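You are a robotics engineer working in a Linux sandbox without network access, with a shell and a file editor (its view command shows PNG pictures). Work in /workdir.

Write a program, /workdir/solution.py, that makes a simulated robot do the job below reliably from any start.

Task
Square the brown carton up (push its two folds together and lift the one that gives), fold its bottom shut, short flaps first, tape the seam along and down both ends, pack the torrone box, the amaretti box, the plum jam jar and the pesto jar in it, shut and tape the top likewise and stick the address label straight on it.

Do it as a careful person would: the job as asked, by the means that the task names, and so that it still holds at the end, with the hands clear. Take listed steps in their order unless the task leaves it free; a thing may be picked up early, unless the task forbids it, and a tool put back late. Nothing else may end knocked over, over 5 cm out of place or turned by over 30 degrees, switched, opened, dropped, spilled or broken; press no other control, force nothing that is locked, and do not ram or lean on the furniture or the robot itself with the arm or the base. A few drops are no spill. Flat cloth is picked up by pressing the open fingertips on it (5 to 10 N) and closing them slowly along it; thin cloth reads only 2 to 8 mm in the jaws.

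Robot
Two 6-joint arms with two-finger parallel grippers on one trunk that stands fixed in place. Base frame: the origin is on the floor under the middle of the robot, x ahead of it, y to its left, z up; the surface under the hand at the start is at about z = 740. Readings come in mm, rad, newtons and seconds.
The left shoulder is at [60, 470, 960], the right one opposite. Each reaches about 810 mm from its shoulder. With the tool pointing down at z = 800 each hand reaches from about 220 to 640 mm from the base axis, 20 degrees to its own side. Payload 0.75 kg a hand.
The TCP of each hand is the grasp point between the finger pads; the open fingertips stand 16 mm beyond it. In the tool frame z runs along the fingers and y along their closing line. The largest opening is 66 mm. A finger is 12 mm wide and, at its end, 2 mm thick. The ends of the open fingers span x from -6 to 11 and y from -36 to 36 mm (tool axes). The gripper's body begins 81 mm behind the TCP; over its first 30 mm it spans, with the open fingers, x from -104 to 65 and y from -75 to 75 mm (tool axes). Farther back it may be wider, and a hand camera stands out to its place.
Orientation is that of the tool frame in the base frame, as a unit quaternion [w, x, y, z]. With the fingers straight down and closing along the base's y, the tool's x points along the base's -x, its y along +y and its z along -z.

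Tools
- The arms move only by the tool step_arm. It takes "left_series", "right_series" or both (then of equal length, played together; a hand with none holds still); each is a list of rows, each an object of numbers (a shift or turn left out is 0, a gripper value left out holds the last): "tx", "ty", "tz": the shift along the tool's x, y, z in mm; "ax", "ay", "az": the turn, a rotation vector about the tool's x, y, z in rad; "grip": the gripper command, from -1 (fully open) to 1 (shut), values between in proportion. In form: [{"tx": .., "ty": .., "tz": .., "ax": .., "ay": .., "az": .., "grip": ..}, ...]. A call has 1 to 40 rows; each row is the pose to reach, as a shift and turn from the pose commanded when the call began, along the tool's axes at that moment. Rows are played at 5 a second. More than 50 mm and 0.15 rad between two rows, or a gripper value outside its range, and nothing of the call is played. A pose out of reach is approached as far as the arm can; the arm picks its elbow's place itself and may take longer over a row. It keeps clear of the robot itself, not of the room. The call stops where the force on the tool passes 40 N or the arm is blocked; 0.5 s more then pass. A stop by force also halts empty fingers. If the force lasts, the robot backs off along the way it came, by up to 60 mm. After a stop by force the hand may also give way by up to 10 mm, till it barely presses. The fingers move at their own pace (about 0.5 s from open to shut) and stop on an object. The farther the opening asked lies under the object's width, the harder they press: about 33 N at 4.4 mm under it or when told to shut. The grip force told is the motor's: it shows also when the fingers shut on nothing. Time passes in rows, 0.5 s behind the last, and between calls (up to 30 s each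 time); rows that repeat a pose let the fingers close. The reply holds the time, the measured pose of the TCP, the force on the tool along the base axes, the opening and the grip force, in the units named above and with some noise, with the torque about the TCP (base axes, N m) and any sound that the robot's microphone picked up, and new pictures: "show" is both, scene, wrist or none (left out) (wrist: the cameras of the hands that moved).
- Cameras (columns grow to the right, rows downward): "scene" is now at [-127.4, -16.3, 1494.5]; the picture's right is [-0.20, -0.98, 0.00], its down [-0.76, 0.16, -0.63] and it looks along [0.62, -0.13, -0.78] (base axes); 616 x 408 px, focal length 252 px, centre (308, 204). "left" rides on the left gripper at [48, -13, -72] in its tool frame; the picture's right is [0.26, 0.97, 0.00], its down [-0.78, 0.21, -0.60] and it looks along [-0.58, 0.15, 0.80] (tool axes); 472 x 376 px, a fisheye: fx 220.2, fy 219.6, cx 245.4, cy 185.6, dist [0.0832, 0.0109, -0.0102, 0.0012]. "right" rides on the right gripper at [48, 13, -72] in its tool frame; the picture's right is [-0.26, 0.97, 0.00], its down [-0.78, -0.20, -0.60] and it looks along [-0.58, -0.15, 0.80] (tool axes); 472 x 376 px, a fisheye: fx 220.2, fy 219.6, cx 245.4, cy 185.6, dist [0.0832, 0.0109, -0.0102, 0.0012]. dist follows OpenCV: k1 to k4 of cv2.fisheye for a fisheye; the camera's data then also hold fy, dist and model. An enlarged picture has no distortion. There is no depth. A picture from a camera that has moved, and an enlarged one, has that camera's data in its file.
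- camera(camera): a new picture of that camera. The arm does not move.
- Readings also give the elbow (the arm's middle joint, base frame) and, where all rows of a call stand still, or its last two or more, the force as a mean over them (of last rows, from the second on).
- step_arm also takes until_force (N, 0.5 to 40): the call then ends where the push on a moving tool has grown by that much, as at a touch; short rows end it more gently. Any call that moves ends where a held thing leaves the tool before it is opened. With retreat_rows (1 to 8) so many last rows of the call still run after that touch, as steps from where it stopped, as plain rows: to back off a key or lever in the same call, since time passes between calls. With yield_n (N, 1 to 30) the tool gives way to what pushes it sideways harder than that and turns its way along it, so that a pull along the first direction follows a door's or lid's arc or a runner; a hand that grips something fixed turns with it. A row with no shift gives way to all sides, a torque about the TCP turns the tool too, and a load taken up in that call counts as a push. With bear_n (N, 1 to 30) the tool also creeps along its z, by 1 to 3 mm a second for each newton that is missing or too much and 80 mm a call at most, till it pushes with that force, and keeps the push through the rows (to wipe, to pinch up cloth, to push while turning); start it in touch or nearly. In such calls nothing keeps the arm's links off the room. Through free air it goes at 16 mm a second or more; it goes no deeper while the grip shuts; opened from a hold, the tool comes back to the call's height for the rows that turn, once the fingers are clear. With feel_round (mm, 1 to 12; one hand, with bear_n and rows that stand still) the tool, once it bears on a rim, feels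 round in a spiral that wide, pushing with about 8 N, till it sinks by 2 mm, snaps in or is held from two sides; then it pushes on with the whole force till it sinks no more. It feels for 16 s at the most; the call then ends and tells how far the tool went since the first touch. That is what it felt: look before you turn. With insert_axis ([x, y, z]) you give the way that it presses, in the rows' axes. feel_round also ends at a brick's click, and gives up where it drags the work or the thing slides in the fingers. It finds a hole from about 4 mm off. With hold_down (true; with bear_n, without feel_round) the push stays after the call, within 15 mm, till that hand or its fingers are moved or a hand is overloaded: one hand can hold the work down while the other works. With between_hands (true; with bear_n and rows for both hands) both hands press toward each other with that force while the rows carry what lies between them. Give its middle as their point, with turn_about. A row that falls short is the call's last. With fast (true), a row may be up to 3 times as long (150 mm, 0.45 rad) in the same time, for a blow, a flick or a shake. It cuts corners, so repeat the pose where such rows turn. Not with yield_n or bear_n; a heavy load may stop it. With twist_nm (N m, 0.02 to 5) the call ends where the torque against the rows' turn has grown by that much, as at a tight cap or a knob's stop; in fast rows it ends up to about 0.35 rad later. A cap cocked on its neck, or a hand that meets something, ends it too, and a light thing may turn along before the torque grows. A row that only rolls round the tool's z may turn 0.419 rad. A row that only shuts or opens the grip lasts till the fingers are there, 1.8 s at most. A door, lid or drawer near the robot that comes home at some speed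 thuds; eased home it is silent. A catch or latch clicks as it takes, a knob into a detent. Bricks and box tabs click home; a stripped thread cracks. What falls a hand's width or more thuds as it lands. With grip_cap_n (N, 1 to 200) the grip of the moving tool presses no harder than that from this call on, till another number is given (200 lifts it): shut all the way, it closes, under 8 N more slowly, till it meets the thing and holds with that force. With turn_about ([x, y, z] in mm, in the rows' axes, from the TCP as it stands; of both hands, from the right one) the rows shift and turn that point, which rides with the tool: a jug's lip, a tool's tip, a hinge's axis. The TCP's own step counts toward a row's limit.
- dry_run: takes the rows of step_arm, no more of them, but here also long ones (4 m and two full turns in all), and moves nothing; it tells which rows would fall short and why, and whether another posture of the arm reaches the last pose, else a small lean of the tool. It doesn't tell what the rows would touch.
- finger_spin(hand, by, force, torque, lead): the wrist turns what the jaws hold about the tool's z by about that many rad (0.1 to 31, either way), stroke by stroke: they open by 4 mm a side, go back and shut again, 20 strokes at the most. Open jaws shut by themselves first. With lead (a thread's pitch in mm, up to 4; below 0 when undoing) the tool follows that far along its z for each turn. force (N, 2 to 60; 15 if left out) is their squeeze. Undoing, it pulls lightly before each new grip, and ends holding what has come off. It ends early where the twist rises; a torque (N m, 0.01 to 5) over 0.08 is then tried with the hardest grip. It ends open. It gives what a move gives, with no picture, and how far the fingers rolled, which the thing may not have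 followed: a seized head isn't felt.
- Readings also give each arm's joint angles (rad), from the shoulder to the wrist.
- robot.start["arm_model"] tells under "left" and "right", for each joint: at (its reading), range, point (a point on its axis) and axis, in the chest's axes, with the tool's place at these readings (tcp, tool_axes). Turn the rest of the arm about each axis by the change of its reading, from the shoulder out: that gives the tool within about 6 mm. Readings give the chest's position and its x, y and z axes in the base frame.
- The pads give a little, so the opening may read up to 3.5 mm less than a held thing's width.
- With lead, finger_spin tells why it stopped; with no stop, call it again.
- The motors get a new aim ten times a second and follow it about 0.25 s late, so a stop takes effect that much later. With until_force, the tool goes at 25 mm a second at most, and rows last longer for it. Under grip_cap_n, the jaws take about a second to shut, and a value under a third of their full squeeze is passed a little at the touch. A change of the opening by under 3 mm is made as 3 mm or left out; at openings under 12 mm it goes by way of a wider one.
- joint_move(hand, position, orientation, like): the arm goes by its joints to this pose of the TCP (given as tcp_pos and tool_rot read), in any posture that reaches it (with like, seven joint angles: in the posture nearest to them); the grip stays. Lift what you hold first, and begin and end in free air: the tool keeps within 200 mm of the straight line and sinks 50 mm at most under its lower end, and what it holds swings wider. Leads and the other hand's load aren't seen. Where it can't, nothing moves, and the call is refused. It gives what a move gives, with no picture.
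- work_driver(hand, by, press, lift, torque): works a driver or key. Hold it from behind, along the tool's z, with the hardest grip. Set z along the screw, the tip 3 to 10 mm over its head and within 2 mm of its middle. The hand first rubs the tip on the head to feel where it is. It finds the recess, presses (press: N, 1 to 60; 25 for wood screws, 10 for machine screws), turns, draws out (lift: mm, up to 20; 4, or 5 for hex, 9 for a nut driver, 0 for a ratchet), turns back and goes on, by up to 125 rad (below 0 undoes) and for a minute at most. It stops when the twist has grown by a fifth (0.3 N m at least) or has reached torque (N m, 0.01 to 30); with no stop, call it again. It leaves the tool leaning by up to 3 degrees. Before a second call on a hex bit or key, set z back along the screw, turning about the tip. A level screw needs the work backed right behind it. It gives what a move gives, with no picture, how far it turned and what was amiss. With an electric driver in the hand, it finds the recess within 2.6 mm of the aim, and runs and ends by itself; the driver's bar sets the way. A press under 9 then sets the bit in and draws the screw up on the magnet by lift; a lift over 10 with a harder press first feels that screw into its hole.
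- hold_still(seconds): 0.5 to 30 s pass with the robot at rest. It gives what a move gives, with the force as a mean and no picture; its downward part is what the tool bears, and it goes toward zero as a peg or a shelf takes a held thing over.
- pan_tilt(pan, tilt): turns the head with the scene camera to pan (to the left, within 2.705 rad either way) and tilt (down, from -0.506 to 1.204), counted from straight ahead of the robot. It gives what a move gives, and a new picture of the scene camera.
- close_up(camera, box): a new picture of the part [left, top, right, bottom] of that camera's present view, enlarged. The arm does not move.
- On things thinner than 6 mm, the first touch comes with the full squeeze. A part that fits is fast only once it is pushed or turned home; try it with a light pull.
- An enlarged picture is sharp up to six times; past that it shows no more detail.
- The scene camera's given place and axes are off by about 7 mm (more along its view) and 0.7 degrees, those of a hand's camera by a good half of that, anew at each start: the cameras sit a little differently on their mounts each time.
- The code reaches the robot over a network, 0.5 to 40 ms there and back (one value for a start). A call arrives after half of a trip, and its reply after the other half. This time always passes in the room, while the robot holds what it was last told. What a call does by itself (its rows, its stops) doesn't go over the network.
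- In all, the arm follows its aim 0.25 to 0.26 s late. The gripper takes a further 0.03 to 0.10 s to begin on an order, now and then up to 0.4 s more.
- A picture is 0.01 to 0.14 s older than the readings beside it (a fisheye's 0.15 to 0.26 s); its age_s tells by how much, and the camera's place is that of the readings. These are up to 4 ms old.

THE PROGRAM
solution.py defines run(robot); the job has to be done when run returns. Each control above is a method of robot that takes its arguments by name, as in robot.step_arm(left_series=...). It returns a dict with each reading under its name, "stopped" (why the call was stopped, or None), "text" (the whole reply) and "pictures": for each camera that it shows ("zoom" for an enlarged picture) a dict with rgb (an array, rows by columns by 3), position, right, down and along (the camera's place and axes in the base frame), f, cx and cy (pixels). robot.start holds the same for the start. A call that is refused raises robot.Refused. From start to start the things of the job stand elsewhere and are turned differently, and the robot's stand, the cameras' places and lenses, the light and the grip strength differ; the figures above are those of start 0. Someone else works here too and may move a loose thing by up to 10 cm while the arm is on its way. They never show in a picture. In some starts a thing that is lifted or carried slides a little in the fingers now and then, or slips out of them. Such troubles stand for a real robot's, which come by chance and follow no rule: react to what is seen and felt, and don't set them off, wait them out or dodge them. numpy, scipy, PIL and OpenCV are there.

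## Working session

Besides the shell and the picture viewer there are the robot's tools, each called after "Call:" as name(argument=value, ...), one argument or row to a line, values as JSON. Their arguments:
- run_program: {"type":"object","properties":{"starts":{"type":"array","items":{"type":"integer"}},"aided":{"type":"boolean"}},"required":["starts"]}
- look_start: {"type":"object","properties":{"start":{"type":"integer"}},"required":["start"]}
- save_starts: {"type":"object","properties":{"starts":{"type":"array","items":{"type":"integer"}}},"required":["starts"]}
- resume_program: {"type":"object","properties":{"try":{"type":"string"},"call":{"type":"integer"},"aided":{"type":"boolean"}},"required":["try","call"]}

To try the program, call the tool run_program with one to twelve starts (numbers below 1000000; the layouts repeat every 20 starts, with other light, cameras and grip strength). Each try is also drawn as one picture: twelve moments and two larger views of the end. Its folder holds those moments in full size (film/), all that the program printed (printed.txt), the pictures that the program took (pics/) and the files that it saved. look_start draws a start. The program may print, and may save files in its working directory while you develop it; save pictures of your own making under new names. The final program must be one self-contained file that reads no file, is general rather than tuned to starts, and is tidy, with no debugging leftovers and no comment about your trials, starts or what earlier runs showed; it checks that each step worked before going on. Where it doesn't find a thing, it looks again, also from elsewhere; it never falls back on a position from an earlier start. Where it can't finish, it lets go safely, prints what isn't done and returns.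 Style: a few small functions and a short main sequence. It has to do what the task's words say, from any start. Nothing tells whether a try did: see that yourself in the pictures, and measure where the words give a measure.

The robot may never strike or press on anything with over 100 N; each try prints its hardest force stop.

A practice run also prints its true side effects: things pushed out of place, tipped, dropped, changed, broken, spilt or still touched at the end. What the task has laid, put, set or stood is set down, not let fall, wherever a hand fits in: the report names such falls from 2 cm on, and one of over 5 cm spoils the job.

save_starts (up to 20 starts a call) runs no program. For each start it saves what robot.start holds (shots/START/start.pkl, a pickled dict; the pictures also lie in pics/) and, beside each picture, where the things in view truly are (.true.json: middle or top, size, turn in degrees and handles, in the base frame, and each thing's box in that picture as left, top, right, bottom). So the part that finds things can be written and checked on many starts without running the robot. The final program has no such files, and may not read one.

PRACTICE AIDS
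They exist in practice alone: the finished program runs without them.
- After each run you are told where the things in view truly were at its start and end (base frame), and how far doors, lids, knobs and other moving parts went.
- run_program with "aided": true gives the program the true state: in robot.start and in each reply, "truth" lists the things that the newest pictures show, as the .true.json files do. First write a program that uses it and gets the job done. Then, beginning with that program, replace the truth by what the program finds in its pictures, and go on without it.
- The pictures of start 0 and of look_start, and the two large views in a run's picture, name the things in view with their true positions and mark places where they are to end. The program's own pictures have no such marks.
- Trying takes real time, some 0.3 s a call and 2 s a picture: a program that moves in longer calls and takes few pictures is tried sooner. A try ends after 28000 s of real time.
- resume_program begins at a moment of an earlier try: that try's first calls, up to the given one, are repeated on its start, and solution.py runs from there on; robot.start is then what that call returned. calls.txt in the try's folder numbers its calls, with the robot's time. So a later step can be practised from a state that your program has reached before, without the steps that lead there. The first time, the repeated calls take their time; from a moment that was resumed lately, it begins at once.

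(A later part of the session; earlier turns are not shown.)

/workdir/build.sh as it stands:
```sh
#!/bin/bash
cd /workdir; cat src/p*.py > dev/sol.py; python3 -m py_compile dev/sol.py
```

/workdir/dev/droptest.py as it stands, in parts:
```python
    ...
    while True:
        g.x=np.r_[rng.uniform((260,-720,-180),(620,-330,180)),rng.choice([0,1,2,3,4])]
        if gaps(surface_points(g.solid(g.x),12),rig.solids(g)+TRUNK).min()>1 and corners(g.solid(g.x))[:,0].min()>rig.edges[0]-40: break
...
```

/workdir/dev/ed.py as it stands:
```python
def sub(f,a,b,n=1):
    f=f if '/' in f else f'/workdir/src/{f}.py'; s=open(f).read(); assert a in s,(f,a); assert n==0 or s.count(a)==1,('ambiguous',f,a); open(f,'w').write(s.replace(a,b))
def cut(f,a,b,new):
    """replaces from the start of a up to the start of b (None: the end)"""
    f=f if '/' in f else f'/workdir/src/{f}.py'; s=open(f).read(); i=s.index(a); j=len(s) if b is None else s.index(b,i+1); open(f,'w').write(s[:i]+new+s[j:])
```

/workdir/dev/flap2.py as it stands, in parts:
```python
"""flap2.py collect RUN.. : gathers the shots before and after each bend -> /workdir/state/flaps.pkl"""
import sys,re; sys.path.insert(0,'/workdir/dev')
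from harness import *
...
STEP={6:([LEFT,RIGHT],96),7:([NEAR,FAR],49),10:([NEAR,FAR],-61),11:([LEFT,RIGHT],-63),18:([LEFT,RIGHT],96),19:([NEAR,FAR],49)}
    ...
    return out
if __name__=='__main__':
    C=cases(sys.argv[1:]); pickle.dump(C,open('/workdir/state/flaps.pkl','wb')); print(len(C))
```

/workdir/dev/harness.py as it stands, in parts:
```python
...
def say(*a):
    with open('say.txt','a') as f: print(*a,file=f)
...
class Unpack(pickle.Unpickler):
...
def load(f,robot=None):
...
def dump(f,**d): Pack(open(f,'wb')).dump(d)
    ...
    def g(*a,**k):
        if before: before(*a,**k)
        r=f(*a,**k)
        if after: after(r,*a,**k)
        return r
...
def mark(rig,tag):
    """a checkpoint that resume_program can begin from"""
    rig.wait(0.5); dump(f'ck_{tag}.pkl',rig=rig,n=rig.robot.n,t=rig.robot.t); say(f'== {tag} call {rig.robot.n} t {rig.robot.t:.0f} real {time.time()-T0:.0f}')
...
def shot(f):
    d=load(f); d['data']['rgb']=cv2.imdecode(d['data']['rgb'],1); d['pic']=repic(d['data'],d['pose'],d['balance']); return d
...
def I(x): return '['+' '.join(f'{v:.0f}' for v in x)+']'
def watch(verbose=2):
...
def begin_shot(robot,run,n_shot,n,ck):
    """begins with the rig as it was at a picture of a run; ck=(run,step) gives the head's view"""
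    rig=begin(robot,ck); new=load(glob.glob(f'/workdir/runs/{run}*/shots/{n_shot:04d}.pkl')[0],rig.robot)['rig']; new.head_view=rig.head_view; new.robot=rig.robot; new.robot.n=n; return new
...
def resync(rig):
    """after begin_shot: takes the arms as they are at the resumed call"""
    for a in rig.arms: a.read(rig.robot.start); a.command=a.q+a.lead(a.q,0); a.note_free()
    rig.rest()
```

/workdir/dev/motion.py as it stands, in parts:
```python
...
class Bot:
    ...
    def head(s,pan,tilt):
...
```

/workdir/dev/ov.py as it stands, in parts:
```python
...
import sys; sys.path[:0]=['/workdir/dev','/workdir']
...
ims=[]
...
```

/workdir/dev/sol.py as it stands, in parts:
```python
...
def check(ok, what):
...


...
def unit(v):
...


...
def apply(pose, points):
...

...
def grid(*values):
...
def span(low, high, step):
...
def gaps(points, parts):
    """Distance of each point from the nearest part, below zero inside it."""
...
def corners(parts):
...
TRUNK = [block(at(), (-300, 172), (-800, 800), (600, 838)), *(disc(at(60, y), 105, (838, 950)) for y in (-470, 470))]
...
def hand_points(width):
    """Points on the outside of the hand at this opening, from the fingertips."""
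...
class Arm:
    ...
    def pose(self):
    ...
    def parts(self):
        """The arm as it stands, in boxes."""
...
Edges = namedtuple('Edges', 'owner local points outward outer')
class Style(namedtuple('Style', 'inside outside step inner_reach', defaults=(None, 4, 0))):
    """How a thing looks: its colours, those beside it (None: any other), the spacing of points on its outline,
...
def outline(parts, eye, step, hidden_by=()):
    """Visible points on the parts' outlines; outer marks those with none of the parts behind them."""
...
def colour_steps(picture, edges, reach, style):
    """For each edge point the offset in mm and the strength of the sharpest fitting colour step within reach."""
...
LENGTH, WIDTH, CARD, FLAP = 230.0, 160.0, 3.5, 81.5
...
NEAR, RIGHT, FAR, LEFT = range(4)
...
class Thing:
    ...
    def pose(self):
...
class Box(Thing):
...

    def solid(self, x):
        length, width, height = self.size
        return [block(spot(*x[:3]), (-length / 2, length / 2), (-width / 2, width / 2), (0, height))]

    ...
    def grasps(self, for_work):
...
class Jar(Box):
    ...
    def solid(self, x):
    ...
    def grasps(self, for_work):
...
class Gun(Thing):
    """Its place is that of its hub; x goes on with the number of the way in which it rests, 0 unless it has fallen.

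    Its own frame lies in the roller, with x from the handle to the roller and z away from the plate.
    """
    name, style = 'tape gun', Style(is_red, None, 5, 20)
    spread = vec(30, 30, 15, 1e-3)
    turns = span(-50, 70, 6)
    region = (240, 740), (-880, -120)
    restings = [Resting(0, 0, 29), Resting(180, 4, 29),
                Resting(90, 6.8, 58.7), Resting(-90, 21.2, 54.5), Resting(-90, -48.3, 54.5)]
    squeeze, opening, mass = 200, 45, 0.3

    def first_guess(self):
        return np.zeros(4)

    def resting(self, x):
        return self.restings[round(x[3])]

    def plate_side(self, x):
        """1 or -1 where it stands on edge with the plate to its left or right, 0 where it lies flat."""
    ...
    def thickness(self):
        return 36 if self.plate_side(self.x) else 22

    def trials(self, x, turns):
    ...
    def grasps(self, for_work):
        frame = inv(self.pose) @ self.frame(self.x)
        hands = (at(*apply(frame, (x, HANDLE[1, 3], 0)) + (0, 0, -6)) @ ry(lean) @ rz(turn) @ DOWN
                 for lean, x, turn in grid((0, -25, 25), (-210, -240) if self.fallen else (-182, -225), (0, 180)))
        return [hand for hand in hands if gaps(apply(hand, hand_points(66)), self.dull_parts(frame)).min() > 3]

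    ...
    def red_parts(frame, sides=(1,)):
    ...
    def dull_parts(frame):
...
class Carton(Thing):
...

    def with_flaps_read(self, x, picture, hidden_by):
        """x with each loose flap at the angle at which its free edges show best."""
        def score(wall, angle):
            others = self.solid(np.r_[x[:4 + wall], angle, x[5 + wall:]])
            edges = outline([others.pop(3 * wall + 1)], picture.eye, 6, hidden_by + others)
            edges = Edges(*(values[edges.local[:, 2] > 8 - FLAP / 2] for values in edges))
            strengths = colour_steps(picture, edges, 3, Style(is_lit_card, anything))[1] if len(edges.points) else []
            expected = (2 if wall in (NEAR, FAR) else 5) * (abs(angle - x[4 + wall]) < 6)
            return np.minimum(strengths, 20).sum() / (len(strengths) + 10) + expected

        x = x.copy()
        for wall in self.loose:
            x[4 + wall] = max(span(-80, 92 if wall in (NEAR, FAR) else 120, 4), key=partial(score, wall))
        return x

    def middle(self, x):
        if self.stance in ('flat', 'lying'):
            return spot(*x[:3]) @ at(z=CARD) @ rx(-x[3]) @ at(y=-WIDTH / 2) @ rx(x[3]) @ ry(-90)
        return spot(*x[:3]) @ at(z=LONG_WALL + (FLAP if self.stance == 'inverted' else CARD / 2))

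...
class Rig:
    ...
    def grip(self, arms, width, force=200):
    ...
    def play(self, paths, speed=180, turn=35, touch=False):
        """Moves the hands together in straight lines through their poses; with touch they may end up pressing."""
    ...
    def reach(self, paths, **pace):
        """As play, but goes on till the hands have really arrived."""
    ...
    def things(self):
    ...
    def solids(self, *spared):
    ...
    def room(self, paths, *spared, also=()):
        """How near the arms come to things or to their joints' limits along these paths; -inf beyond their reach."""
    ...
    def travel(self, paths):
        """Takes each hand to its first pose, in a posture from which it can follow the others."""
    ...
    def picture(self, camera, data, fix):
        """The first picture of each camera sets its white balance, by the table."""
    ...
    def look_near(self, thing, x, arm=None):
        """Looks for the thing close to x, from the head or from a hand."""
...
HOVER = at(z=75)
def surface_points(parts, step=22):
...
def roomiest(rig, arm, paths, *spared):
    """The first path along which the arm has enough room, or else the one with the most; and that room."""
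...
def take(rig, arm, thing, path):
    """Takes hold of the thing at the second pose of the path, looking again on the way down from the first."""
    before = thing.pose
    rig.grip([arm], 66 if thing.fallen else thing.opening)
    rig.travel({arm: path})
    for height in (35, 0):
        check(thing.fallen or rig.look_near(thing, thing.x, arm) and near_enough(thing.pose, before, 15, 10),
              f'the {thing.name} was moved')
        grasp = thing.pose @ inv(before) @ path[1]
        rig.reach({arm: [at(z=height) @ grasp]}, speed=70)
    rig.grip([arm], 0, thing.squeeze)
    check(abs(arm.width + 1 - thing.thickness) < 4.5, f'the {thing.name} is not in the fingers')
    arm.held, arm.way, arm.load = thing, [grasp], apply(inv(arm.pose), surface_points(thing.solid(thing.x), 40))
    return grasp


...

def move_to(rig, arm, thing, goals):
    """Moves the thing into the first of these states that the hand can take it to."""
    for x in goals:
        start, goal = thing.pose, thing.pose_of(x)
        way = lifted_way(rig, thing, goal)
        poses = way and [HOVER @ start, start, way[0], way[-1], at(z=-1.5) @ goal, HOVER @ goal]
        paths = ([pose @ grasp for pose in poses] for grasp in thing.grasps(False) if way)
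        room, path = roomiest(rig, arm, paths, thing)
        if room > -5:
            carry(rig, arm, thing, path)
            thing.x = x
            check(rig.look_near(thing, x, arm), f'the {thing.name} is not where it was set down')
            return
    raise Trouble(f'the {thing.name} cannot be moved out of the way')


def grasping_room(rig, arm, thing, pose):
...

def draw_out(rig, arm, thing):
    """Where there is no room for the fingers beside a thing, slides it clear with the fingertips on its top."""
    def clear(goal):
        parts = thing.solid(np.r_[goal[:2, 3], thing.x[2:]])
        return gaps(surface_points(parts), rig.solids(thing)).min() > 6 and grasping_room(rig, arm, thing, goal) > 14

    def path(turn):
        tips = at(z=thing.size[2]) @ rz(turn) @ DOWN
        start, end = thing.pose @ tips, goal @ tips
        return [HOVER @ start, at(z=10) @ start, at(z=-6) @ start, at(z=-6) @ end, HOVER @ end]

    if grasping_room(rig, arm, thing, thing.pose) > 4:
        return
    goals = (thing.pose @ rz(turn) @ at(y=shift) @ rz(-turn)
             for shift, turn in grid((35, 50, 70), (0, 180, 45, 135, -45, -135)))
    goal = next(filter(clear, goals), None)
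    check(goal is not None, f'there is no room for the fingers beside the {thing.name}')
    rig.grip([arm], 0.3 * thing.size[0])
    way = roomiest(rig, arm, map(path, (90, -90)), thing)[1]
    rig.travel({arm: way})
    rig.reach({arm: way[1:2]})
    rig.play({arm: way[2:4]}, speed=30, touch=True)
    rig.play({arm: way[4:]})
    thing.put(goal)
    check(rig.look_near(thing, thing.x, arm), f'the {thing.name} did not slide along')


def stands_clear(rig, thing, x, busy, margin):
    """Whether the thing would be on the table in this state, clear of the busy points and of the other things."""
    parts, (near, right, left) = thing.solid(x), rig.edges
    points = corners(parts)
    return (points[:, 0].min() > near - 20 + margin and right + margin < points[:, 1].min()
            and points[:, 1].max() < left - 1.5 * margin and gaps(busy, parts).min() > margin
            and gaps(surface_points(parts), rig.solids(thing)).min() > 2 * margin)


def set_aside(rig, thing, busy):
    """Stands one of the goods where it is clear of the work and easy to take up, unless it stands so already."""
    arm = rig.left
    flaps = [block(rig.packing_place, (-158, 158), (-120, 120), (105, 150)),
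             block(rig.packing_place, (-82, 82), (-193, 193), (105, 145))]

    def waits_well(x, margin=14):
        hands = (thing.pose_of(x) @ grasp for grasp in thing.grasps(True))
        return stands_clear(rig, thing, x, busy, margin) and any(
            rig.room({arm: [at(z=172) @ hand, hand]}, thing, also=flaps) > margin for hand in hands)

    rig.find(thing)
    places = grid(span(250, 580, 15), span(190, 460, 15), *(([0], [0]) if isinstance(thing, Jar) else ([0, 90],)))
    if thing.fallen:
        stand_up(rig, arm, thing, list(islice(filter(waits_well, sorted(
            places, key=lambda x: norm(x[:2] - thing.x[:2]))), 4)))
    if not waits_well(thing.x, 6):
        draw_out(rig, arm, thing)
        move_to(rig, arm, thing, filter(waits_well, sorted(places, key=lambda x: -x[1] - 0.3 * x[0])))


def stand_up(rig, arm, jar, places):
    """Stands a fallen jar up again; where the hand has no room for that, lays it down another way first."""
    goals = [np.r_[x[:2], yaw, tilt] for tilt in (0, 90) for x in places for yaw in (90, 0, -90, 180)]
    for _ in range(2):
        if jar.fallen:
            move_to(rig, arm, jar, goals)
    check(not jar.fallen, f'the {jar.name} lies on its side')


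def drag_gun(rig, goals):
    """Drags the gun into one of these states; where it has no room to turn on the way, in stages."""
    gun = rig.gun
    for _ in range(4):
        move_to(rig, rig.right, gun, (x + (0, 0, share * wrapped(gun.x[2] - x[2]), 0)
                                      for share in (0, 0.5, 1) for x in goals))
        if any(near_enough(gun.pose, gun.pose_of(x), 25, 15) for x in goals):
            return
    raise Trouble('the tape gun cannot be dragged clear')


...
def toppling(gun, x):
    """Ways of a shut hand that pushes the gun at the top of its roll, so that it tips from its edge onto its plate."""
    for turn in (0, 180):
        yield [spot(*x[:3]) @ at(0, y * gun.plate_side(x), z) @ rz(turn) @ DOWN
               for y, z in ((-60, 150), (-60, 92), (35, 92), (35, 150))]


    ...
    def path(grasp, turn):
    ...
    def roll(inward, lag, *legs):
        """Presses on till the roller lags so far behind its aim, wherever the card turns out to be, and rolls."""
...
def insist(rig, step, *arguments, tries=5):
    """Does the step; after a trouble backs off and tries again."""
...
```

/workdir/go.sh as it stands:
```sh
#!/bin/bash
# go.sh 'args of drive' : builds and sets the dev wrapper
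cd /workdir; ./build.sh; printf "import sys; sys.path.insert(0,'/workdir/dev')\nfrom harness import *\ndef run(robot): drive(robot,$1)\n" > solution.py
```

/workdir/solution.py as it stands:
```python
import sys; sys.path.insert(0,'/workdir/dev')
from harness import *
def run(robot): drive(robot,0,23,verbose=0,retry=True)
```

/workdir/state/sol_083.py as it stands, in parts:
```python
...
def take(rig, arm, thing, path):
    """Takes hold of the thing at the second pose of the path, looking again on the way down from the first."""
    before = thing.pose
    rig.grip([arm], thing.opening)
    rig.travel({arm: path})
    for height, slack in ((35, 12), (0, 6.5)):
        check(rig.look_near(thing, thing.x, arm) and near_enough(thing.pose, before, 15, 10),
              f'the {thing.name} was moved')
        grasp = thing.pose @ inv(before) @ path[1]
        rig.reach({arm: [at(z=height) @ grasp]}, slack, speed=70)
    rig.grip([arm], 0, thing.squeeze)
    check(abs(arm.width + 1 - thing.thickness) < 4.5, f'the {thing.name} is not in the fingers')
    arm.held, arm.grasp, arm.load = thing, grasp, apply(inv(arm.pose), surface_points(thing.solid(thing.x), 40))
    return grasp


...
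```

```bash
cd /workdir; cat > dev/flap4.py <<'EOF'
"""flap4.py [steps] : margins of the flap reading alone, after and before each bend"""
import sys; sys.path.insert(0,'/workdir/dev')
from flap2 import *
from multiprocessing import Pool
def prep(c):
    name,k,after,before=c; walls,rest=STEP[k]; out=[]
    for f in (after,before):
        if f is None: out.append(None); continue
        d=shot(f); rig=d['rig']; C=rig.carton; C.loose=(); rig.zoom=lambda *a:d['pic']; rig.look_near(C,C.x); out.append(C.x)
    return out
def curves(C,x,pic,hid,wall,mode):
    others=C.solid(x); others.pop(3*wall+1); known=unit(outline(others,pic.eye,3,hid).points-pic.eye); S=[]
    A=span(-80,92 if wall in(NEAR,FAR) else 120,4)
    for angle in A:
        flap=C.solid(np.r_[x[:4+wall],angle,x[5+wall:]])[3*wall+1]; e=outline([flap],pic.eye,6,hid+others); own=e.local[:,2]>8-FLAP/2
        if not own.any(): S.append([0]*3); continue
        s=np.minimum(colour_steps(pic,e,3,Style(is_lit_card,anything))[1],20); d=norm(unit(e.points-pic.eye)[:,None]-known,axis=2).min(1)
        S.append([s[m].sum()/(m.sum()+10) for m in (own,own&(d>.004),own&(d>.007))])
    return A,np.array(S)
def one(a):
    c,X=a; name,k,after,before=c; walls,rest=STEP[k]; out=[]
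    for f,x in zip((after,before),X):
        if f is None: out.append(None); continue
        d=shot(f); rig=d['rig']; hid=[*TRUNK,*rig.left.parts(),*rig.right.parts()]
        out.append([(x[4+w],)+curves(rig.carton,x,d['pic'],hid,w,0) for w in walls])
    return out
if __name__=='__main__':
    C=pickle.load(open('/workdir/state/flaps.pkl','rb')); C=[c for i,c in enumerate(C) if c[1]==6 or i%2]
    with Pool(2) as p:
        X=p.map(prep,C); R=p.map(one,list(zip(C,X)))
    pickle.dump((C,X,R),open('/workdir/state/flapcurves.pkl','wb'))
EOF
time python3 dev/flap4.py
cat > dev/flap5.py <<'EOF'
from flap2 import *
C,X,R=pickle.load(open('/workdir/state/flapcurves.pkl','rb'))
for k,(walls,rest) in STEP.items():
  way=np.sign(rest)
  for m in range(3):
    def margin(t): x,A,S=t; good=way*A>way*rest-22; return S[good,m].max()-S[~good,m].max()
    P=np.array([[margin(t) for t in r[0]] for c,r in zip(C,R) if c[1]==k]); N=np.array([[margin(t) for t in r[1]] for c,r in zip(C,R) if c[1]==k and r[1]])
    print(k,m,len(P),'after',*[np.percentile(P[:,i],(0,5,50)) for i in(0,1)],'before',*[np.percentile(N[:,i],(50,95,100)) for i in(0,1)])
EOF
cd dev; python3 flap5.py
```

```text
6 0 68 after [-0.5  0.6  2.9] [-0.8 -0.2  1.7] before [-11.4 -10.   -9.3] [-12.4 -11.2 -10.3]
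6 1 68 after [2.  3.  5.3] [-0.2  2.6  3.6] before [-12.  -10.5 -10. ] [-12.4 -11.4 -11.1]
6 2 68 after [3.3 4.9 8.3] [1.6 2.  3.2] before [-11.6 -10.8  -9.9] [-11.6 -10.9 -10.8]
7 0 45 after [3.5 3.8 5.4] [12.  13.5 15.8] before [-8.6 -7.3 -7.3] [-5.2 -1.7 -1.5]
7 1 45 after [4.4 4.7 5.3] [10.3 12.4 14.8] before [-9.7 -8.7 -8.3] [-7.4 -4.9 -2.2]
7 2 45 after [3.4 3.6 9.3] [ 9.6 10.7 13.7] before [-10.8  -9.5  -9.1] [-10.2  -6.1  -5.1]
10 0 14 after [4.8 4.8 5.6] [-0.3  0.1  1.9] before [-5.9 -5.7 -5.7] [-11.4  -9.3  -8.8]
10 1 14 after [4.9 4.9 5.8] [0.7 1.2 2.1] before [-7.3 -6.7 -6.5] [-10.1  -7.8  -7.4]
10 2 14 after [3.9 5.3 8.6] [0.8 1.2 2.2] before [-12.  -10.9 -10.6] [-11.2  -8.5  -7.7]
11 0 34 after [1.1 1.6 3.6] [0.9 1.1 2.8] before [-16.3 -11.8 -11.4] [-16.3 -16.1 -16. ]
11 1 34 after [1.4 1.7 4.5] [3.  3.1 3.6] before [-16.  -11.5 -11.1] [-16.1 -15.9 -15.9]
11 2 34 after [4.  4.3 6.9] [5.  5.2 8.5] before [-15.6 -11.  -10.7] [-15.8 -15.6 -15.5]
18 0 14 after [2.7 2.9 3.3] [2.1 2.1 2.7] before [-5.7 -5.  -4.9] [-8.6 -7.8 -7.1]
18 1 14 after [2.  2.1 3. ] [2.2 2.3 5.4] before [-7.8 -6.4 -6.4] [-8.9 -8.  -7.6]
18 2 14 after [1.6 1.7 3.4] [1.3 1.6 5.4] before [-8.6 -8.1 -8. ] [-8.7 -8.  -7.8]
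19 0 25 after [5.1 5.2 6.2] [13.  13.3 16.2] before [-4.6 -3.7 -1.4] [-5.2 -0.8 -0.7]
19 1 25 after [4.2 4.3 6. ] [11.  11.5 14.7] before [-6.1 -3.7 -2.8] [-9.1 -6.8 -5. ]
19 2 25 after [ 2.9  4.  11.2] [ 9.8 11.4 14.4] before [-6.1 -2.3 -1.2] [-9.5 -8.8 -8.8]
real	2m59.125s
user	5m49.828s
sys	0m0.761s
```

```bash
cd /workdir; cat > /tmp/e.py <<'EOF'
import sys; sys.path.insert(0,'/workdir/dev')
from ed import *
cut('p4',"    def with_flaps_read(self","    def middle(self, x):",'''    def with_flaps_read(self, x, picture, hidden_by):
        """x with each loose flap at the angle at which its free edges show best, apart from those of other parts."""
        def score(angle):
            flap = self.solid(np.r_[x[:4 + wall], angle, x[5 + wall:]])[3 * wall + 1]
            edges = outline([flap], picture.eye, 6, hidden_by + others)
            apart = norm(unit(edges.points - picture.eye)[:, None] - taken, axis=2).min(1) > 0.007
            edges = Edges(*(values[apart & (edges.local[:, 2] > 8 - FLAP / 2)] for values in edges))
            strengths = colour_steps(picture, edges, 3, Style(is_lit_card, anything))[1] if len(edges.points) else []
            return np.minimum(strengths, 20).sum() / (len(strengths) + 10) + 2 * (abs(angle - self.x[4 + wall]) < 10)

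        x = x.copy()
        for wall in self.loose:
            others = [part for number, part in enumerate(self.solid(x)) if number != 3 * wall + 1]
            taken = unit(outline(others, picture.eye, 3, hidden_by).points - picture.eye)
            x[4 + wall] = max(span(-80, 92 if wall in (NEAR, FAR) else 120, 4), key=score)
        return x

''')
EOF
python3 /tmp/e.py; ./build.sh; cp dev/sol.py /tmp/sol_flap.py; (time python3 dev/flap3.py > /tmp/flap3.txt 2>&1 &) ; cat > /tmp/g.py <<'EOF'
import sys; sys.path.insert(0,'/workdir/dev')
from harness import *
from sol import *
d=shot('/workdir/runs/099_start228/shots/0831.pkl'); rig=d['rig']; g=rig.gun; print(g.x,rig.leaflet.x,rig.carton.x,rig.edges)
print('gap',gaps(surface_points(g.solid(g.x)),rig.solids(g)).min())
for h in g.grasps(False): p=g.pose@h; print(I(p[:3,3]),p[:3,2].round(2),rig.room({rig.right:[HOVER@p,p]},g))
EOF
python3 /tmp/g.py
```

```text
[ 568.4 -456.9  157.8    3. ] [ 644.1 -258.9   -0.4] [ 340.  -202.2   31.8   90.7   90.1   89.3   93.    88.8] (195, np.float64(-952.0), np.float64(444.0))
gap 8.76538855797105
[668 -498 775] [-0.  0. -1.] -inf
[668 -498 775] [ 0. -0. -1.] -inf
[694 -508 764] [-0.  0. -1.] -inf
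[694 -508 764] [ 0. -0. -1.] -inf
[668 -498 775] [-0.4  0.2 -0.9] -inf
[668 -498 775] [-0.4  0.2 -0.9] -inf
[694 -508 764] [-0.4  0.2 -0.9] -inf
[694 -508 764] [-0.4  0.2 -0.9] -inf
```

```bash
cd /workdir; cat > /tmp/e.py <<'EOF'
import sys; sys.path.insert(0,'/workdir/dev')
from ed import *
sub('p4',"    squeeze, opening, mass = 200, 45, 0.3\n","    size, squeeze, mass = vec(109, 109, 51), 200, 0.3\n")
sub('p4',"""    Its own frame lies in the roller, with x from the handle to the roller and z away from the plate.
""","""    Its own frame lies in the roller, with x from the handle to the roller and z away from the plate.
    size is that of its roll.
""")
sub('p4',"""        return 36 if self.plate_side(self.x) else 22
""","""        return self.size[2] if self.plate_side(self.x) else 22

    @property
    def opening(self):
        return 66 if self.fallen else 45
""")
cut('p4',"""        frame = inv(self.pose) @ self.frame(self.x)
        hands =""","    def solid(self, x):\n        return self.dull_parts",'''        """It is taken by its handle, or across its roll where it stands on edge."""
        frame, side = inv(self.pose) @ self.frame(self.x), self.plate_side(self.x)
        points = [(0, 2 * side, 80)] if side else [apply(frame, (x, HANDLE[1, 3], 0)) + (0, 0, -6)
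                                                   for x in ((-210, -240) if self.fallen else (-182, -225))]
        hands = (at(*point) @ ry(lean) @ rz(turn) @ DOWN
                 for lean, point, turn in product((0, -25, 25), points, (0, 180)))
        parts = self.dull_parts(frame) + self.red_parts(frame)
        return [hand for hand in hands if gaps(apply(hand, hand_points(66)), parts).min() > 3]

''')
sub('p8',"rig.grip([arm], 66 if thing.fallen else thing.opening)","rig.grip([arm], thing.opening)")
cut('p8',"def draw_out(","def set_aside(",'''def stands_clear(rig, thing, x, busy, margin):
    """Whether the thing would be on the table in this state, clear of the busy points and of the other things."""
    parts, (near, right, left) = thing.solid(x), rig.edges
    points = corners(parts)
    return (points[:, 0].min() > near - 20 + margin and right + margin < points[:, 1].min()
            and points[:, 1].max() < left - 1.5 * margin and gaps(busy, parts).min() > margin
            and gaps(surface_points(parts), rig.solids(thing)).min() > 2 * margin)


def draw_out(rig, arm, thing):
    """Where the fingers cannot get round a thing, slides it clear with the fingertips on its top."""
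    def clear(goal):
        x = np.r_[goal[:2, 3], thing.x[2:]]
        passing = (surface_points(thing.solid(on_way)) for on_way in np.linspace(thing.x, x, 5)[1:])
        return (stands_clear(rig, thing, x, corners(TRUNK), 3) and grasping_room(rig, arm, thing, goal) > 14
                and all(gaps(points, rig.solids(thing)).min() > -2 for points in passing))

    def path(turn):
        tips = at(z=thing.size[2]) @ rz(turn) @ DOWN
        start, end = thing.pose @ tips, goal @ tips
        return [HOVER @ start, at(z=15) @ start, at(z=-6) @ start, at(z=-6) @ end, HOVER @ end]

    if grasping_room(rig, arm, thing, thing.pose) > 4:
        return
    goals = (thing.pose @ rz(turn) @ at(y=shift) @ rz(-turn)
             for shift, turn in grid((35, 50, 70, 100, 140), (0, 180, 45, 135, -45, -135, 90, -90)))
    goal = next(filter(clear, goals), None)
    check(goal is not None, f'the fingers cannot get round the {thing.name}')
    room, way = roomiest(rig, arm, map(path, (90, -90, 0, 180)), thing)
    check(room > -8, f'the hand cannot get at the {thing.name}')
    rig.grip([arm], 0.3 * thing.size[0])
    rig.travel({arm: way})
    rig.reach({arm: way[1:2]})
    rig.play({arm: way[2:4]}, speed=30, touch=True)
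    rig.play({arm: way[4:]})
    thing.put(goal)
    check(rig.look_near(thing, thing.x, arm), f'the {thing.name} did not slide along')


''')
sub('p8',"""    gun = rig.gun
    for _ in range(4):
        move_to""","""    gun = rig.gun
    if not gun.plate_side(gun.x):
        draw_out(rig, rig.right, gun)
    for _ in range(4):
        move_to""")
EOF
python3 /tmp/e.py; cat /tmp/flap3.txt; sed -i 's/rng.uniform((260,-720,-180),(620,-330,180))/rng.uniform((300,-700,-180),(640,-280,180))/' dev/droptest.py
```

```text
(no output)
```

```bash
cd /workdir; for i in $(seq 56); do pgrep -f flap3.py >/dev/null || break; sleep 10; done; cat /tmp/flap3.txt
```

```text
(no output)
```

```bash
cd /workdir; for i in $(seq 56); do pgrep -f "dev/flap3" >/dev/null || break; sleep 10; done; cat /tmp/flap3.txt; ps aux | grep flap3 | head
```

```text
6 68 after [95 103 109] [101 104 109] false alarms []
    before: passed as bent 0 of 63 ; single flaps read as bent [0 0] read right [63 63] miss 0
7 62 after [49 51 55] [50 52 53] false alarms []
    before: passed as bent 0 of 62 ; single flaps read as bent [0 0] read right [62 62] miss 0
10 49 after [-63 -60 -58] [-63 -60 -53] false alarms ['098/219:0536[-25 -23]']
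    before: passed as bent 0 of 49 ; single flaps read as bent [0 0] read right [49 49] miss 0
11 48 after [-68 -66 -63] [-68 -66 -65] false alarms []
    before: passed as bent 0 of 48 ; single flaps read as bent [0 0] read right [48 48] miss 0
18 40 after [84 88 104] [83 92 94] false alarms []
    before: passed as bent 0 of 40 ; single flaps read as bent [0 0] read right [40 40] miss 0
19 38 after [45 47 50] [45 47 51] false alarms []
    before: passed as bent 0 of 38 ; single flaps read as bent [0 0] read right [38 38] miss 0
agent     4736  0.0  0.0   4320  2680 ?        S    06:10   0:00 grep flap3
```

```bash
cd /workdir; ./build.sh; cd dev; (timeout 560 python3 droptest.py 1 40 > /tmp/d1 2>&1 & timeout 560 python3 droptest.py 2 40 > /tmp/d2 2>&1; wait); cat /tmp/d1 /tmp/d2 | wc -l; cat /tmp/d1 /tmp/d2 | grep -v "s ok $" | cut -c1-200
```

```text
80
2 inv [460 -585 -177 4] 2 [430 -600 0 0] 13s ok r:table=-24@1699
9 inv [444 -452 -171 4] 2 [460 -560 15 0] 11s ok r:table=-23@1699
11 inv [325 -592 95 1] 1 [430 -680 15 0] 11s ok r:leafle=-3@1854
6 upr [437 -576 125 4] 2 [430 -600 15 0] 13s ok r:table=-24@1699
18 inv [549 -621 -39 4] 1 [455 -610 15 0] 5s ok r:table=-24@1699
6 upr [549 -447 -76 4] 2 [460 -560 15 0] 13s ok r:table=-24@1699
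2 inv [352 -486 -128 4] 2 [430 -600 0 0] 16s ok r:table=-24@1699
6 inv [442 -666 154 4] 1 [365 -650 15 0] 8s ok r:table=-24@1699
1 upr [340 -652 -12 4] 2 [430 -640 15 0] 10s ok r:table=-23@1699
3 inv [584 -538 171 4] 2 [460 -620 15 0] 11s ok r:table=-23@1699
16 upr [560 -529 -109 4] 2 [460 -620 15 0] 10s ok r:table=-24@1699
9 upr [320 -612 23 4] 2 [430 -600 15 0] 11s ok r:table=-24@1699
19 upr [509 -664 -88 4] 1 [430 -633 0 0] 7s ok r:table=-24@1699
1 upr [431 -512 110 4] 2 [460 -600 15 0] 11s ok r:table=-24@1699
11 inv [336 -699 146 4] 2 [430 -680 0 0] 12s ok r:table=-24@1699
16 inv [500 -437 69 1] 1 [460 -620 15 0] 10s ok r:leafle=-7@1854
11 inv [365 -501 -115 4] 2 [430 -680 0 0] 12s ok r:table=-23@1699
16 upr [528 -392 -85 0] 0 [528 -392 -85 0] 12s FAIL the tape gun cannot be moved out of the way @park_gun:1879 drag_gun:1808 
1 inv [625 -629 -125 4] 1 [455 -610 15 0] 6s ok r:table=-24@1699
11 inv [383 -448 -23 4] 2 [460 -660 0 0] 11s ok r:table=-23@1699
1 inv [383 -479 -27 4] 2 [460 -600 15 0] 10s ok r:table=-23@1699
12 upr [420 -429 -101 4] 2 [490 -600 15 0] 11s ok r:table=-23@1699
6 upr [510 -633 -87 4] 1 [430 -613 0 0] 7s ok r:table=-24@1699
```

```bash
cd /workdir; sed -n 807,819p runs/099_start228/calls.txt | cut -c1-120; ./go.sh "20,23,ck='099_start228',verbose=1,retry=True,at_shot=(816,810),setup=resync"
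```

```text
807 1091.3 s step_arm
808 1091.3 s close_up
809 1093.7 s step_arm
810 1094.4 s step_arm
811 1096.7 s step_arm
812 1097.7 s step_arm
813 1100.0 s step_arm
814 1102.2 s joint_move
815 1104.3 s joint_move
816 1104.3 s camera
817 1107.8 s close_up
818 1123.3 s step_arm
819 1125.6 s step_arm
```

```bash
cd /workdir; ./go.sh "20,23,ck='099_start228',verbose=1,retry=True,at_shot=(816,813),setup=resync"
```

```text
(no output)
```

Call:
resume_program(
  try="099_start228",
  call=813,
)

```text
start 228: the program ran to its end; ended at 1915 s after 638 calls; force stops 0; side effects: none; picture: runs/100_start228/film.png
truly, at the start (base frame, mm): brown carton middle [345.0, -170.0, 742.0], turned -90.0 degrees; torrone box middle [272.0, 0.0, 755.0], turned -12.0 degrees; brown carton inside top [295.0, -170.0, 823.0], turned -90.0 degrees; amaretti box middle [393.0, 40.0, 758.0], turned -89.0 degrees; plum jam jar middle [376.0, 163.0, 770.0], turned -15.0 degrees; pesto jar middle [238.0, 108.0, 770.0], turned -164.0 degrees; address label middle [505.0, 40.0, 815.0], turned -90.0 degrees; brown carton back wall middle [345.0, -330.0, 751.0], turned to 178.0 degrees (shut 90.0, open 0.0); brown carton left wall middle [345.0, -135.0, 748.0], turned to 2.0 degrees (shut 90.0, open 0.0); brown carton back top flap middle [441.0, -330.0, 751.0], turned to 0.0 degrees (shut 90.0, open 0.0); brown carton back bottom flap middle [249.0, -330.0, 751.0], turned to 0.0 degrees (shut 90.0, open 0.0); brown carton front top flap middle [441.0, -170.0, 742.0], turned to 0.0 degrees (shut 90.0, open 0.0); brown carton front bottom flap middle [249.0, -170.0, 742.0], turned to 0.0 degrees (shut 90.0, open 0.0); brown carton left top flap middle [437.0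, -135.0, 748.0], turned to 0.0 degrees (shut 90.0, open 0.0); brown carton left bottom flap middle [253.0, -135.0, 748.0], turned to 0.0 degrees (shut 90.0, open 0.0); red tape gun middle [369.0, -546.0, 769.0], turned 10.0 degrees
truly, at the end (base frame, mm): brown carton middle [408.0, -153.0, 797.0], turned -58.0 degrees; torrone box middle [382.0, -265.0, 762.0], turned 33.0 degrees; brown carton inside top [338.0, -196.0, 748.0], turned -58.0 degrees; amaretti box middle [296.0, -124.0, 765.0], turned 32.0 degrees; plum jam jar middle [380.0, -176.0, 774.0], turned 16.0 degrees; pesto jar middle [314.0, -218.0, 774.0], turned -132.0 degrees; address label middle [505.0, 40.0, 815.0], turned -90.0 degrees; red tape gun middle [411.0, -559.0, 789.0], turned 34.0 degrees; brown carton right top flap middle [379.0, -262.0, 848.0], turned to 92.3 degrees (shut 90.0, open 0.0); brown carton right wall middle [401.0, -296.0, 797.0], turned to 88.9 degrees (shut 90.0, open 0.0); brown carton back top flap middle [296.0, -226.0, 880.0], turned to 48.4 degrees (shut 90.0, open 0.0); brown carton front top flap middle [382.0, -169.0, 880.0], turned to 48.0 degrees (shut 90.0, open 0.0); brown carton back wall middle [270.0, -242.0, 797.0], turned to 91.1 degrees (shut 90.0, open 0.0); brown carton left top flap middle [299.0, -133.0, 851.0], turned to 87.8 degrees (shut 90.0, open 0.0); brown carton back bottom flap middle [305.0, -220.0, 742.0], turned to 90.0 degrees (shut 90.0, open 0.0); brown carton front bottom flap middle [373.0, -174.0, 742.0], turned to 90.0 degrees (shut 90.0, open 0.0)
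truly, parts that move: brown carton back wall turns from 90 (shut) to 0 (open) degrees: 178 at the start, 45 to 178 on the way, 91.1 at the end; brown carton left wall turns from 90 (shut) to 0 (open) degrees: 2 at the start, 2 to 135 on the way, 88.9 at the end; brown carton back top flap turns from 90 (shut) to 0 (open) degrees: 0 at the start, -103.4 to 90.4 on the way, 48.4 at the end; brown carton back bottom flap turns from 90 (shut) to 0 (open) degrees: 0 at the start, 0 to 90.9 on the way, 90 at the end; brown carton front top flap turns from 90 (shut) to 0 (open) degrees: 0 at the start, -104.5 to 90.4 on the way, 48 at the end; brown carton front bottom flap turns from 90 (shut) to 0 (open) degrees: 0 at the start, 0 to 90.7 on the way, 90 at the end; brown carton left top flap turns from 90 (shut) to 0 (open) degrees: 0 at the start, -105.1 to 143.7 on the way, 87.8 at the end; brown carton left bottom flap turns from 90 (shut) to 0 (open) degrees: 0 at the start, 0 to 162.7 on the way, 89.7 at the end
```

```bash
cd /workdir; head -24 runs/100_start228/say.txt | cut -c1-190; ls runs/100_start228/shots | head -20 | tr '\n' ' '; head -12 dev/calls.py
```

```text
   834 hand tape gu MISS 0.21 [505 -549 36 3]  
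   RETRY 834 'the tape gun is not where it was set down') park_gun:1877 set_gun_right:1842 drag_gun:1808 move_to:1724
   859 hand tape gu MISS 0.20 [475 -549 36 3]  
   RETRY 859 'the tape gun is not where it was set down') park_gun:1877 set_gun_right:1842 drag_gun:1808 move_to:1724
   884 hand tape gu MISS 0.56 [439 -543 40 3]  
   RETRY 884 'the tape gun is not where it was set down') park_gun:1877 set_gun_right:1842 drag_gun:1808 move_to:1724
   909 hand tape gu MISS 0.52 [439 -543 40 3]  
   RETRY 909 'the tape gun is not where it was set down') park_gun:1877 set_gun_right:1842 drag_gun:1808 move_to:1724
   934 hand tape gu MISS 0.27 [445 -549 36 3]  
   RETRY 934 'the tape gun is not where it was set down') park_gun:1877 set_gun_right:1842 drag_gun:1808 move_to:1724
   RETRY 940 'the tape gun is not where it was set down') tape_seam:2106 insist:2276 park_gun:1877 set_gun_right:1842 drag_gun:1808 move_to:1724
   962 hand tape gu MISS 0.52 [439 -543 36 3]  
   RETRY 962 'the tape gun is not where it was set down') park_gun:1877 set_gun_right:1842 drag_gun:1808 move_to:1724
   988 hand tape gu MISS 0.21 [445 -549 36 3]  
   RETRY 988 'the tape gun is not where it was set down') park_gun:1877 set_gun_right:1842 drag_gun:1808 move_to:1724
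   1012 hand tape gu MISS 0.21 [445 -549 36 3]  
   RETRY 1012 'the tape gun is not where it was set down') park_gun:1877 set_gun_right:1842 drag_gun:1808 move_to:1724
   1033 hand tape gu MISS 0.19 [445 -549 36 3]  
   RETRY 1033 'the tape gun is not where it was set down') park_gun:1877 set_gun_right:1842 drag_gun:1808 move_to:1724
   1057 hand tape gu MISS 0.52 [439 -543 36 3]  
   RETRY 1057 'the tape gun is not where it was set down') park_gun:1877 set_gun_right:1842 drag_gun:1808 move_to:1724
   RETRY 1063 'the tape gun is not where it was set down') tape_seam:2106 insist:2276 park_gun:1877 set_gun_right:1842 drag_gun:1808 move_to:1724
   1084 hand tape gu MISS 0.18 [445 -549 36 3]  
   RETRY 1084 'the tape gun is not where it was set down') park_gun:1877 set_gun_right:1842 drag_gun:1808 move_to:1724
0816.pkl 0817.pkl 0834.pkl 0841.pkl 0859.pkl 0866.pkl 0884.pkl 0891.pkl 0909.pkl 0916.pkl 0934.pkl 0947.pkl 0962.pkl 0969.pkl 0988.pkl 0995.pkl 1012.pkl 1019.pkl 1033.pkl 1040.pkl """calls.py RUN FROM TO [arms] : believed fingertip places, forces and widths after each call"""
import sys; sys.path.insert(0,'/workdir/dev')
from harness import *
from sol import *
run=glob.glob('/workdir/runs/'+sys.argv[1])[0]; a,b=int(sys.argv[2]),int(sys.argv[3]); which=sys.argv[4] if len(sys.argv)>4 else 'lr'
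rig=load(sorted(glob.glob(run+'/shots/*.pkl'))[-1])['rig']
for n,name,kw,d in readlog(run):
    if a<=n<=b:
        out=f"{n} {name[:6]}"
        if 'left_joint angles' in d:
            for arm in rig.arms:
                if arm.name[0] in which and (arm.name+'_series' in kw or kw.get('hand')==arm.name or name=='hold_still' or 'a' in which):
```

```bash
cd /workdir; python3 dev/ov.py 2 1 100_start228:834:gun 100_start228:841:gun 100_start228:884:gun 100_start228:891:gun; python3 dev/calls.py 100_start228 818 834 r | cut -c1-150
```

```text
818 step_a r1[393 -478 1025] F[5 -0 2] w66  
819 joint_ r0[489 -469 975] F[-6 -0 -2] w66  
820 joint_ r0[570 -455 895] F[-9 0 -1] w66  
821 step_a r3[568 -455 854] F[0 -1 1] w66  
822 step_a r3[568 -455 820] F[1 -1 2] w66  
823 step_a r1[568 -455 820] F[-4 -1 3] w54  
824 step_a r1[566 -454 825] F[-1 -0 -8] w54  
825 step_a r18[500 -544 830] F[9 -1 -6] w54  
826 step_a r1[500 -544 832] F[1 0 -8] w54  
827 step_a r1[500 -546 827] F[0 -0 -1] w54  
828 step_a r1[499 -547 826] F[-8 0 -3] w54  
829 step_a r1[501 -544 826] F[-8 1 -4] w54  
830 step_a r2[501 -543 819] F[-1 2 2] w54  
831 step_a r1[501 -543 819] F[-0 0 3] w61  
832 step_a r4[504 -543 899] F[1 -0 -3] w61  
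833 hold_s r0[503 -543 899] F[1 -0 -4] w61  
834 camera  
```

View /workdir/v/a.png

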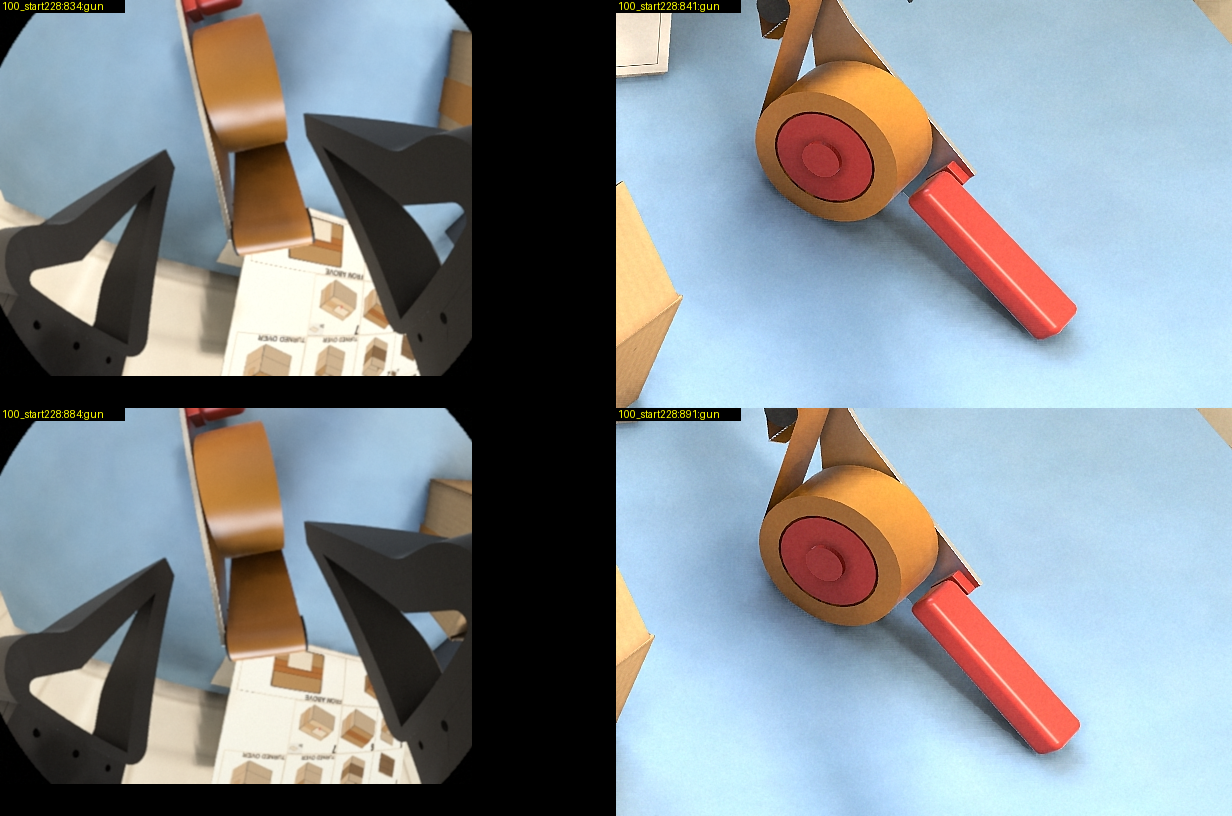

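```bash
cd /workdir; cat > /tmp/e.py <<'EOF'
import sys; sys.path.insert(0,'/workdir/dev')
from ed import *
sub('p4',"vec(109, 109, 51)","vec(109, 109, 53)")
sub('p8',"""def move_to(rig, arm, thing, goals):""",'''def confirm(rig, arm, thing):
    """Looks whether the thing is where the hand left it: from that hand, or else from the head."""
    if thing.fallen or not rig.look_near(thing, thing.x, arm):
        rig.rest(arm)
        check(rig.look_near(thing, thing.x), f'the {thing.name} is not where it was left')


def move_to(rig, arm, thing, goals):''')
sub('p8',"""            check(rig.look_near(thing, x, arm), f'the {thing.name} is not where it was set down')
            return
""","""            return confirm(rig, arm, thing)
""")
sub('p8',"""    check(rig.look_near(thing, thing.x, arm), f'the {thing.name} did not slide along')
""","""    confirm(rig, arm, thing)
""")
EOF
python3 /tmp/e.py; ./go.sh "20,20,ck='099_start228',verbose=1,retry=True,at_shot=(816,813),setup=resync"
```

```text
(no output)
```

Call:
resume_program(
  try="099_start228",
  call=813,
)

```text
start 228: the program ran to its end; ended at 2405 s after 814 calls; force stops 0; side effects: none; picture: runs/101_start228/film.png
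truly, at the start (base frame, mm): brown carton middle [345.0, -170.0, 742.0], turned -90.0 degrees; torrone box middle [272.0, 0.0, 755.0], turned -12.0 degrees; brown carton inside top [295.0, -170.0, 823.0], turned -90.0 degrees; amaretti box middle [393.0, 40.0, 758.0], turned -89.0 degrees; plum jam jar middle [376.0, 163.0, 770.0], turned -15.0 degrees; pesto jar middle [238.0, 108.0, 770.0], turned -164.0 degrees; address label middle [505.0, 40.0, 815.0], turned -90.0 degrees; brown carton back wall middle [345.0, -330.0, 751.0], turned to 178.0 degrees (shut 90.0, open 0.0); brown carton left wall middle [345.0, -135.0, 748.0], turned to 2.0 degrees (shut 90.0, open 0.0); brown carton back top flap middle [441.0, -330.0, 751.0], turned to 0.0 degrees (shut 90.0, open 0.0); brown carton back bottom flap middle [249.0, -330.0, 751.0], turned to 0.0 degrees (shut 90.0, open 0.0); brown carton front top flap middle [441.0, -170.0, 742.0], turned to 0.0 degrees (shut 90.0, open 0.0); brown carton front bottom flap middle [249.0, -170.0, 742.0], turned to 0.0 degrees (shut 90.0, open 0.0); brown carton left top flap middle [437.0, -135.0, 748.0], turned to 0.0 degrees (shut 90.0, open 0.0); brown carton left bottom flap middle [253.0, -135.0, 748.0], turned to 0.0 degrees (shut 90.0, open 0.0); red tape gun middle [369.0, -546.0, 769.0], turned 10.0 degrees
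truly, at the end (base frame, mm): brown carton middle [408.0, -153.0, 797.0], turned -58.0 degrees; torrone box middle [382.0, -265.0, 762.0], turned 33.0 degrees; amaretti box middle [296.0, -124.0, 765.0], turned 32.0 degrees; plum jam jar middle [380.0, -176.0, 774.0], turned 16.0 degrees; pesto jar middle [314.0, -218.0, 774.0], turned -132.0 degrees; address label middle [505.0, 40.0, 815.0], turned -90.0 degrees; brown carton right top flap middle [379.0, -262.0, 848.0], turned to 92.3 degrees (shut 90.0, open 0.0); brown carton right wall middle [401.0, -296.0, 797.0], turned to 88.9 degrees (shut 90.0, open 0.0); red tape gun middle [499.0, -603.0, 789.0], turned 21.0 degrees; brown carton back top flap middle [296.0, -226.0, 880.0], turned to 48.4 degrees (shut 90.0, open 0.0); brown carton front top flap middle [382.0, -169.0, 880.0], turned to 48.0 degrees (shut 90.0, open 0.0); brown carton back wall middle [270.0, -242.0, 797.0], turned to 91.1 degrees (shut 90.0, open 0.0); brown carton left top flap middle [299.0, -133.0, 851.0], turned to 87.8 degrees (shut 90.0, open 0.0); brown carton front bottom flap middle [373.0, -174.0, 742.0], turned to 90.0 degrees (shut 90.0, open 0.0)
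truly, parts that move: brown carton back wall turns from 90 (shut) to 0 (open) degrees: 178 at the start, 91.1 to 178 on the way, 91.1 at the end; brown carton left wall turns from 90 (shut) to 0 (open) degrees: 2 at the start, 2 to 88.9 on the way, 88.9 at the end; brown carton back top flap turns from 90 (shut) to 0 (open) degrees: 0 at the start, 0 to 48.4 on the way, 48.4 at the end; brown carton back bottom flap turns from 90 (shut) to 0 (open) degrees: 0 at the start, 0 to 0 on the way, 0 at the end; brown carton front top flap turns from 90 (shut) to 0 (open) degrees: 0 at the start, 0 to 48 on the way, 48 at the end; brown carton front bottom flap turns from 90 (shut) to 0 (open) degrees: 0 at the start, 0 to 90 on the way, 90 at the end; brown carton left top flap turns from 90 (shut) to 0 (open) degrees: 0 at the start, 0 to 87.8 on the way, 87.8 at the end; brown carton left bottom flap turns from 90 (shut) to 0 (open) degrees: 0 at the start, 0 to 0 on the way, 0 at the end
```

```bash
cd /workdir; head -8 runs/101_start228/say.txt | cut -c1-190; ls runs/101_start228/shots | head -14 | tr '\n' ' '; python3 dev/calls.py 101_start228 833 850 r | cut -c1-150
```

```text
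   RETRY 841 'the tape gun lies the wrong way up') park_gun:1883 set_gun_right:1866
   RETRY 873 'the tape gun lies the wrong way up') park_gun:1883 set_gun_right:1866
   RETRY 901 'the tape gun lies the wrong way up') park_gun:1883 set_gun_right:1866
   RETRY 932 'the tape gun lies the wrong way up') park_gun:1883 set_gun_right:1866
   RETRY 962 'the tape gun lies the wrong way up') park_gun:1883 set_gun_right:1866
   RETRY 968 'the tape gun lies the wrong way up') tape_seam:2112 insist:2282 park_gun:1883 set_gun_right:1866
   RETRY 999 'the tape gun lies the wrong way up') park_gun:1883 set_gun_right:1866
   RETRY 1028 'the tape gun lies the wrong way up') park_gun:1883 set_gun_right:1866
0816.pkl 0817.pkl 0835.pkl 0840.pkl 0841.pkl 0848.pkl 0867.pkl 0872.pkl 0873.pkl 0880.pkl 0895.pkl 0900.pkl 0901.pkl 0908.pkl 833 step_a r4[502 -546 899] F[0 -0 -3] w63  
834 joint_ r0[394 -478 1024] F[6 -2 0] w63  
835 close_  
836 step_a r1[391 -478 1024] F[5 -1 1] w0  
837 joint_ r0[462 -494 889] F[0 1 2] w0  
838 step_a r22[525 -565 890] F[1 0 -3] w0  
839 joint_ r0[393 -478 1026] F[6 -1 1] w0  
840 camera  
841 close_  
842 step_a  
843 step_a  
844 step_a r1[391 -478 1025] F[5 -1 1] w8  
845 step_a r9[391 -475 1154] F[-5 -1 -5] w8  
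846 joint_  
847 joint_ r0[393 -477 1026] F[7 0 1] w8  
848 close_  
849 step_a r1[393 -478 1025] F[5 0 2] w66  
850 joint_ r0[538 -594 895] F[-7 2 0] w66  
```

```bash
cd /workdir; cat > /tmp/e.py <<'EOF'
import sys; sys.path.insert(0,'/workdir/dev')
from ed import *
sub('p8',"((-60, 150), (-60, 92), (35, 92), (35, 150))","((-60, 150), (-60, 66), (-28, 68), (0, 90), (42, 110), (42, 150))")
sub('p8',"Ways of a shut hand that pushes the gun at the top of its roll, so that it tips from its edge onto its plate.","Ways of a shut hand that pushes the side of the roll up and over, so that the gun tips onto its plate.")
EOF
python3 /tmp/e.py; ./build.sh; cat > solution.py <<'EOF'
import sys; sys.path.insert(0,'/workdir/dev')
from harness import *
def run(robot):
    rig=begin_shot(robot,'099_start228',816,813,('099_start228','19')); watch(2); resync(rig)
    try: sol.insist(rig,sol.park_gun,tries=2)
    except sol.Trouble as e: say('FAIL',e)
    mark(rig,'19')
EOF
```

```text
(no output)
```

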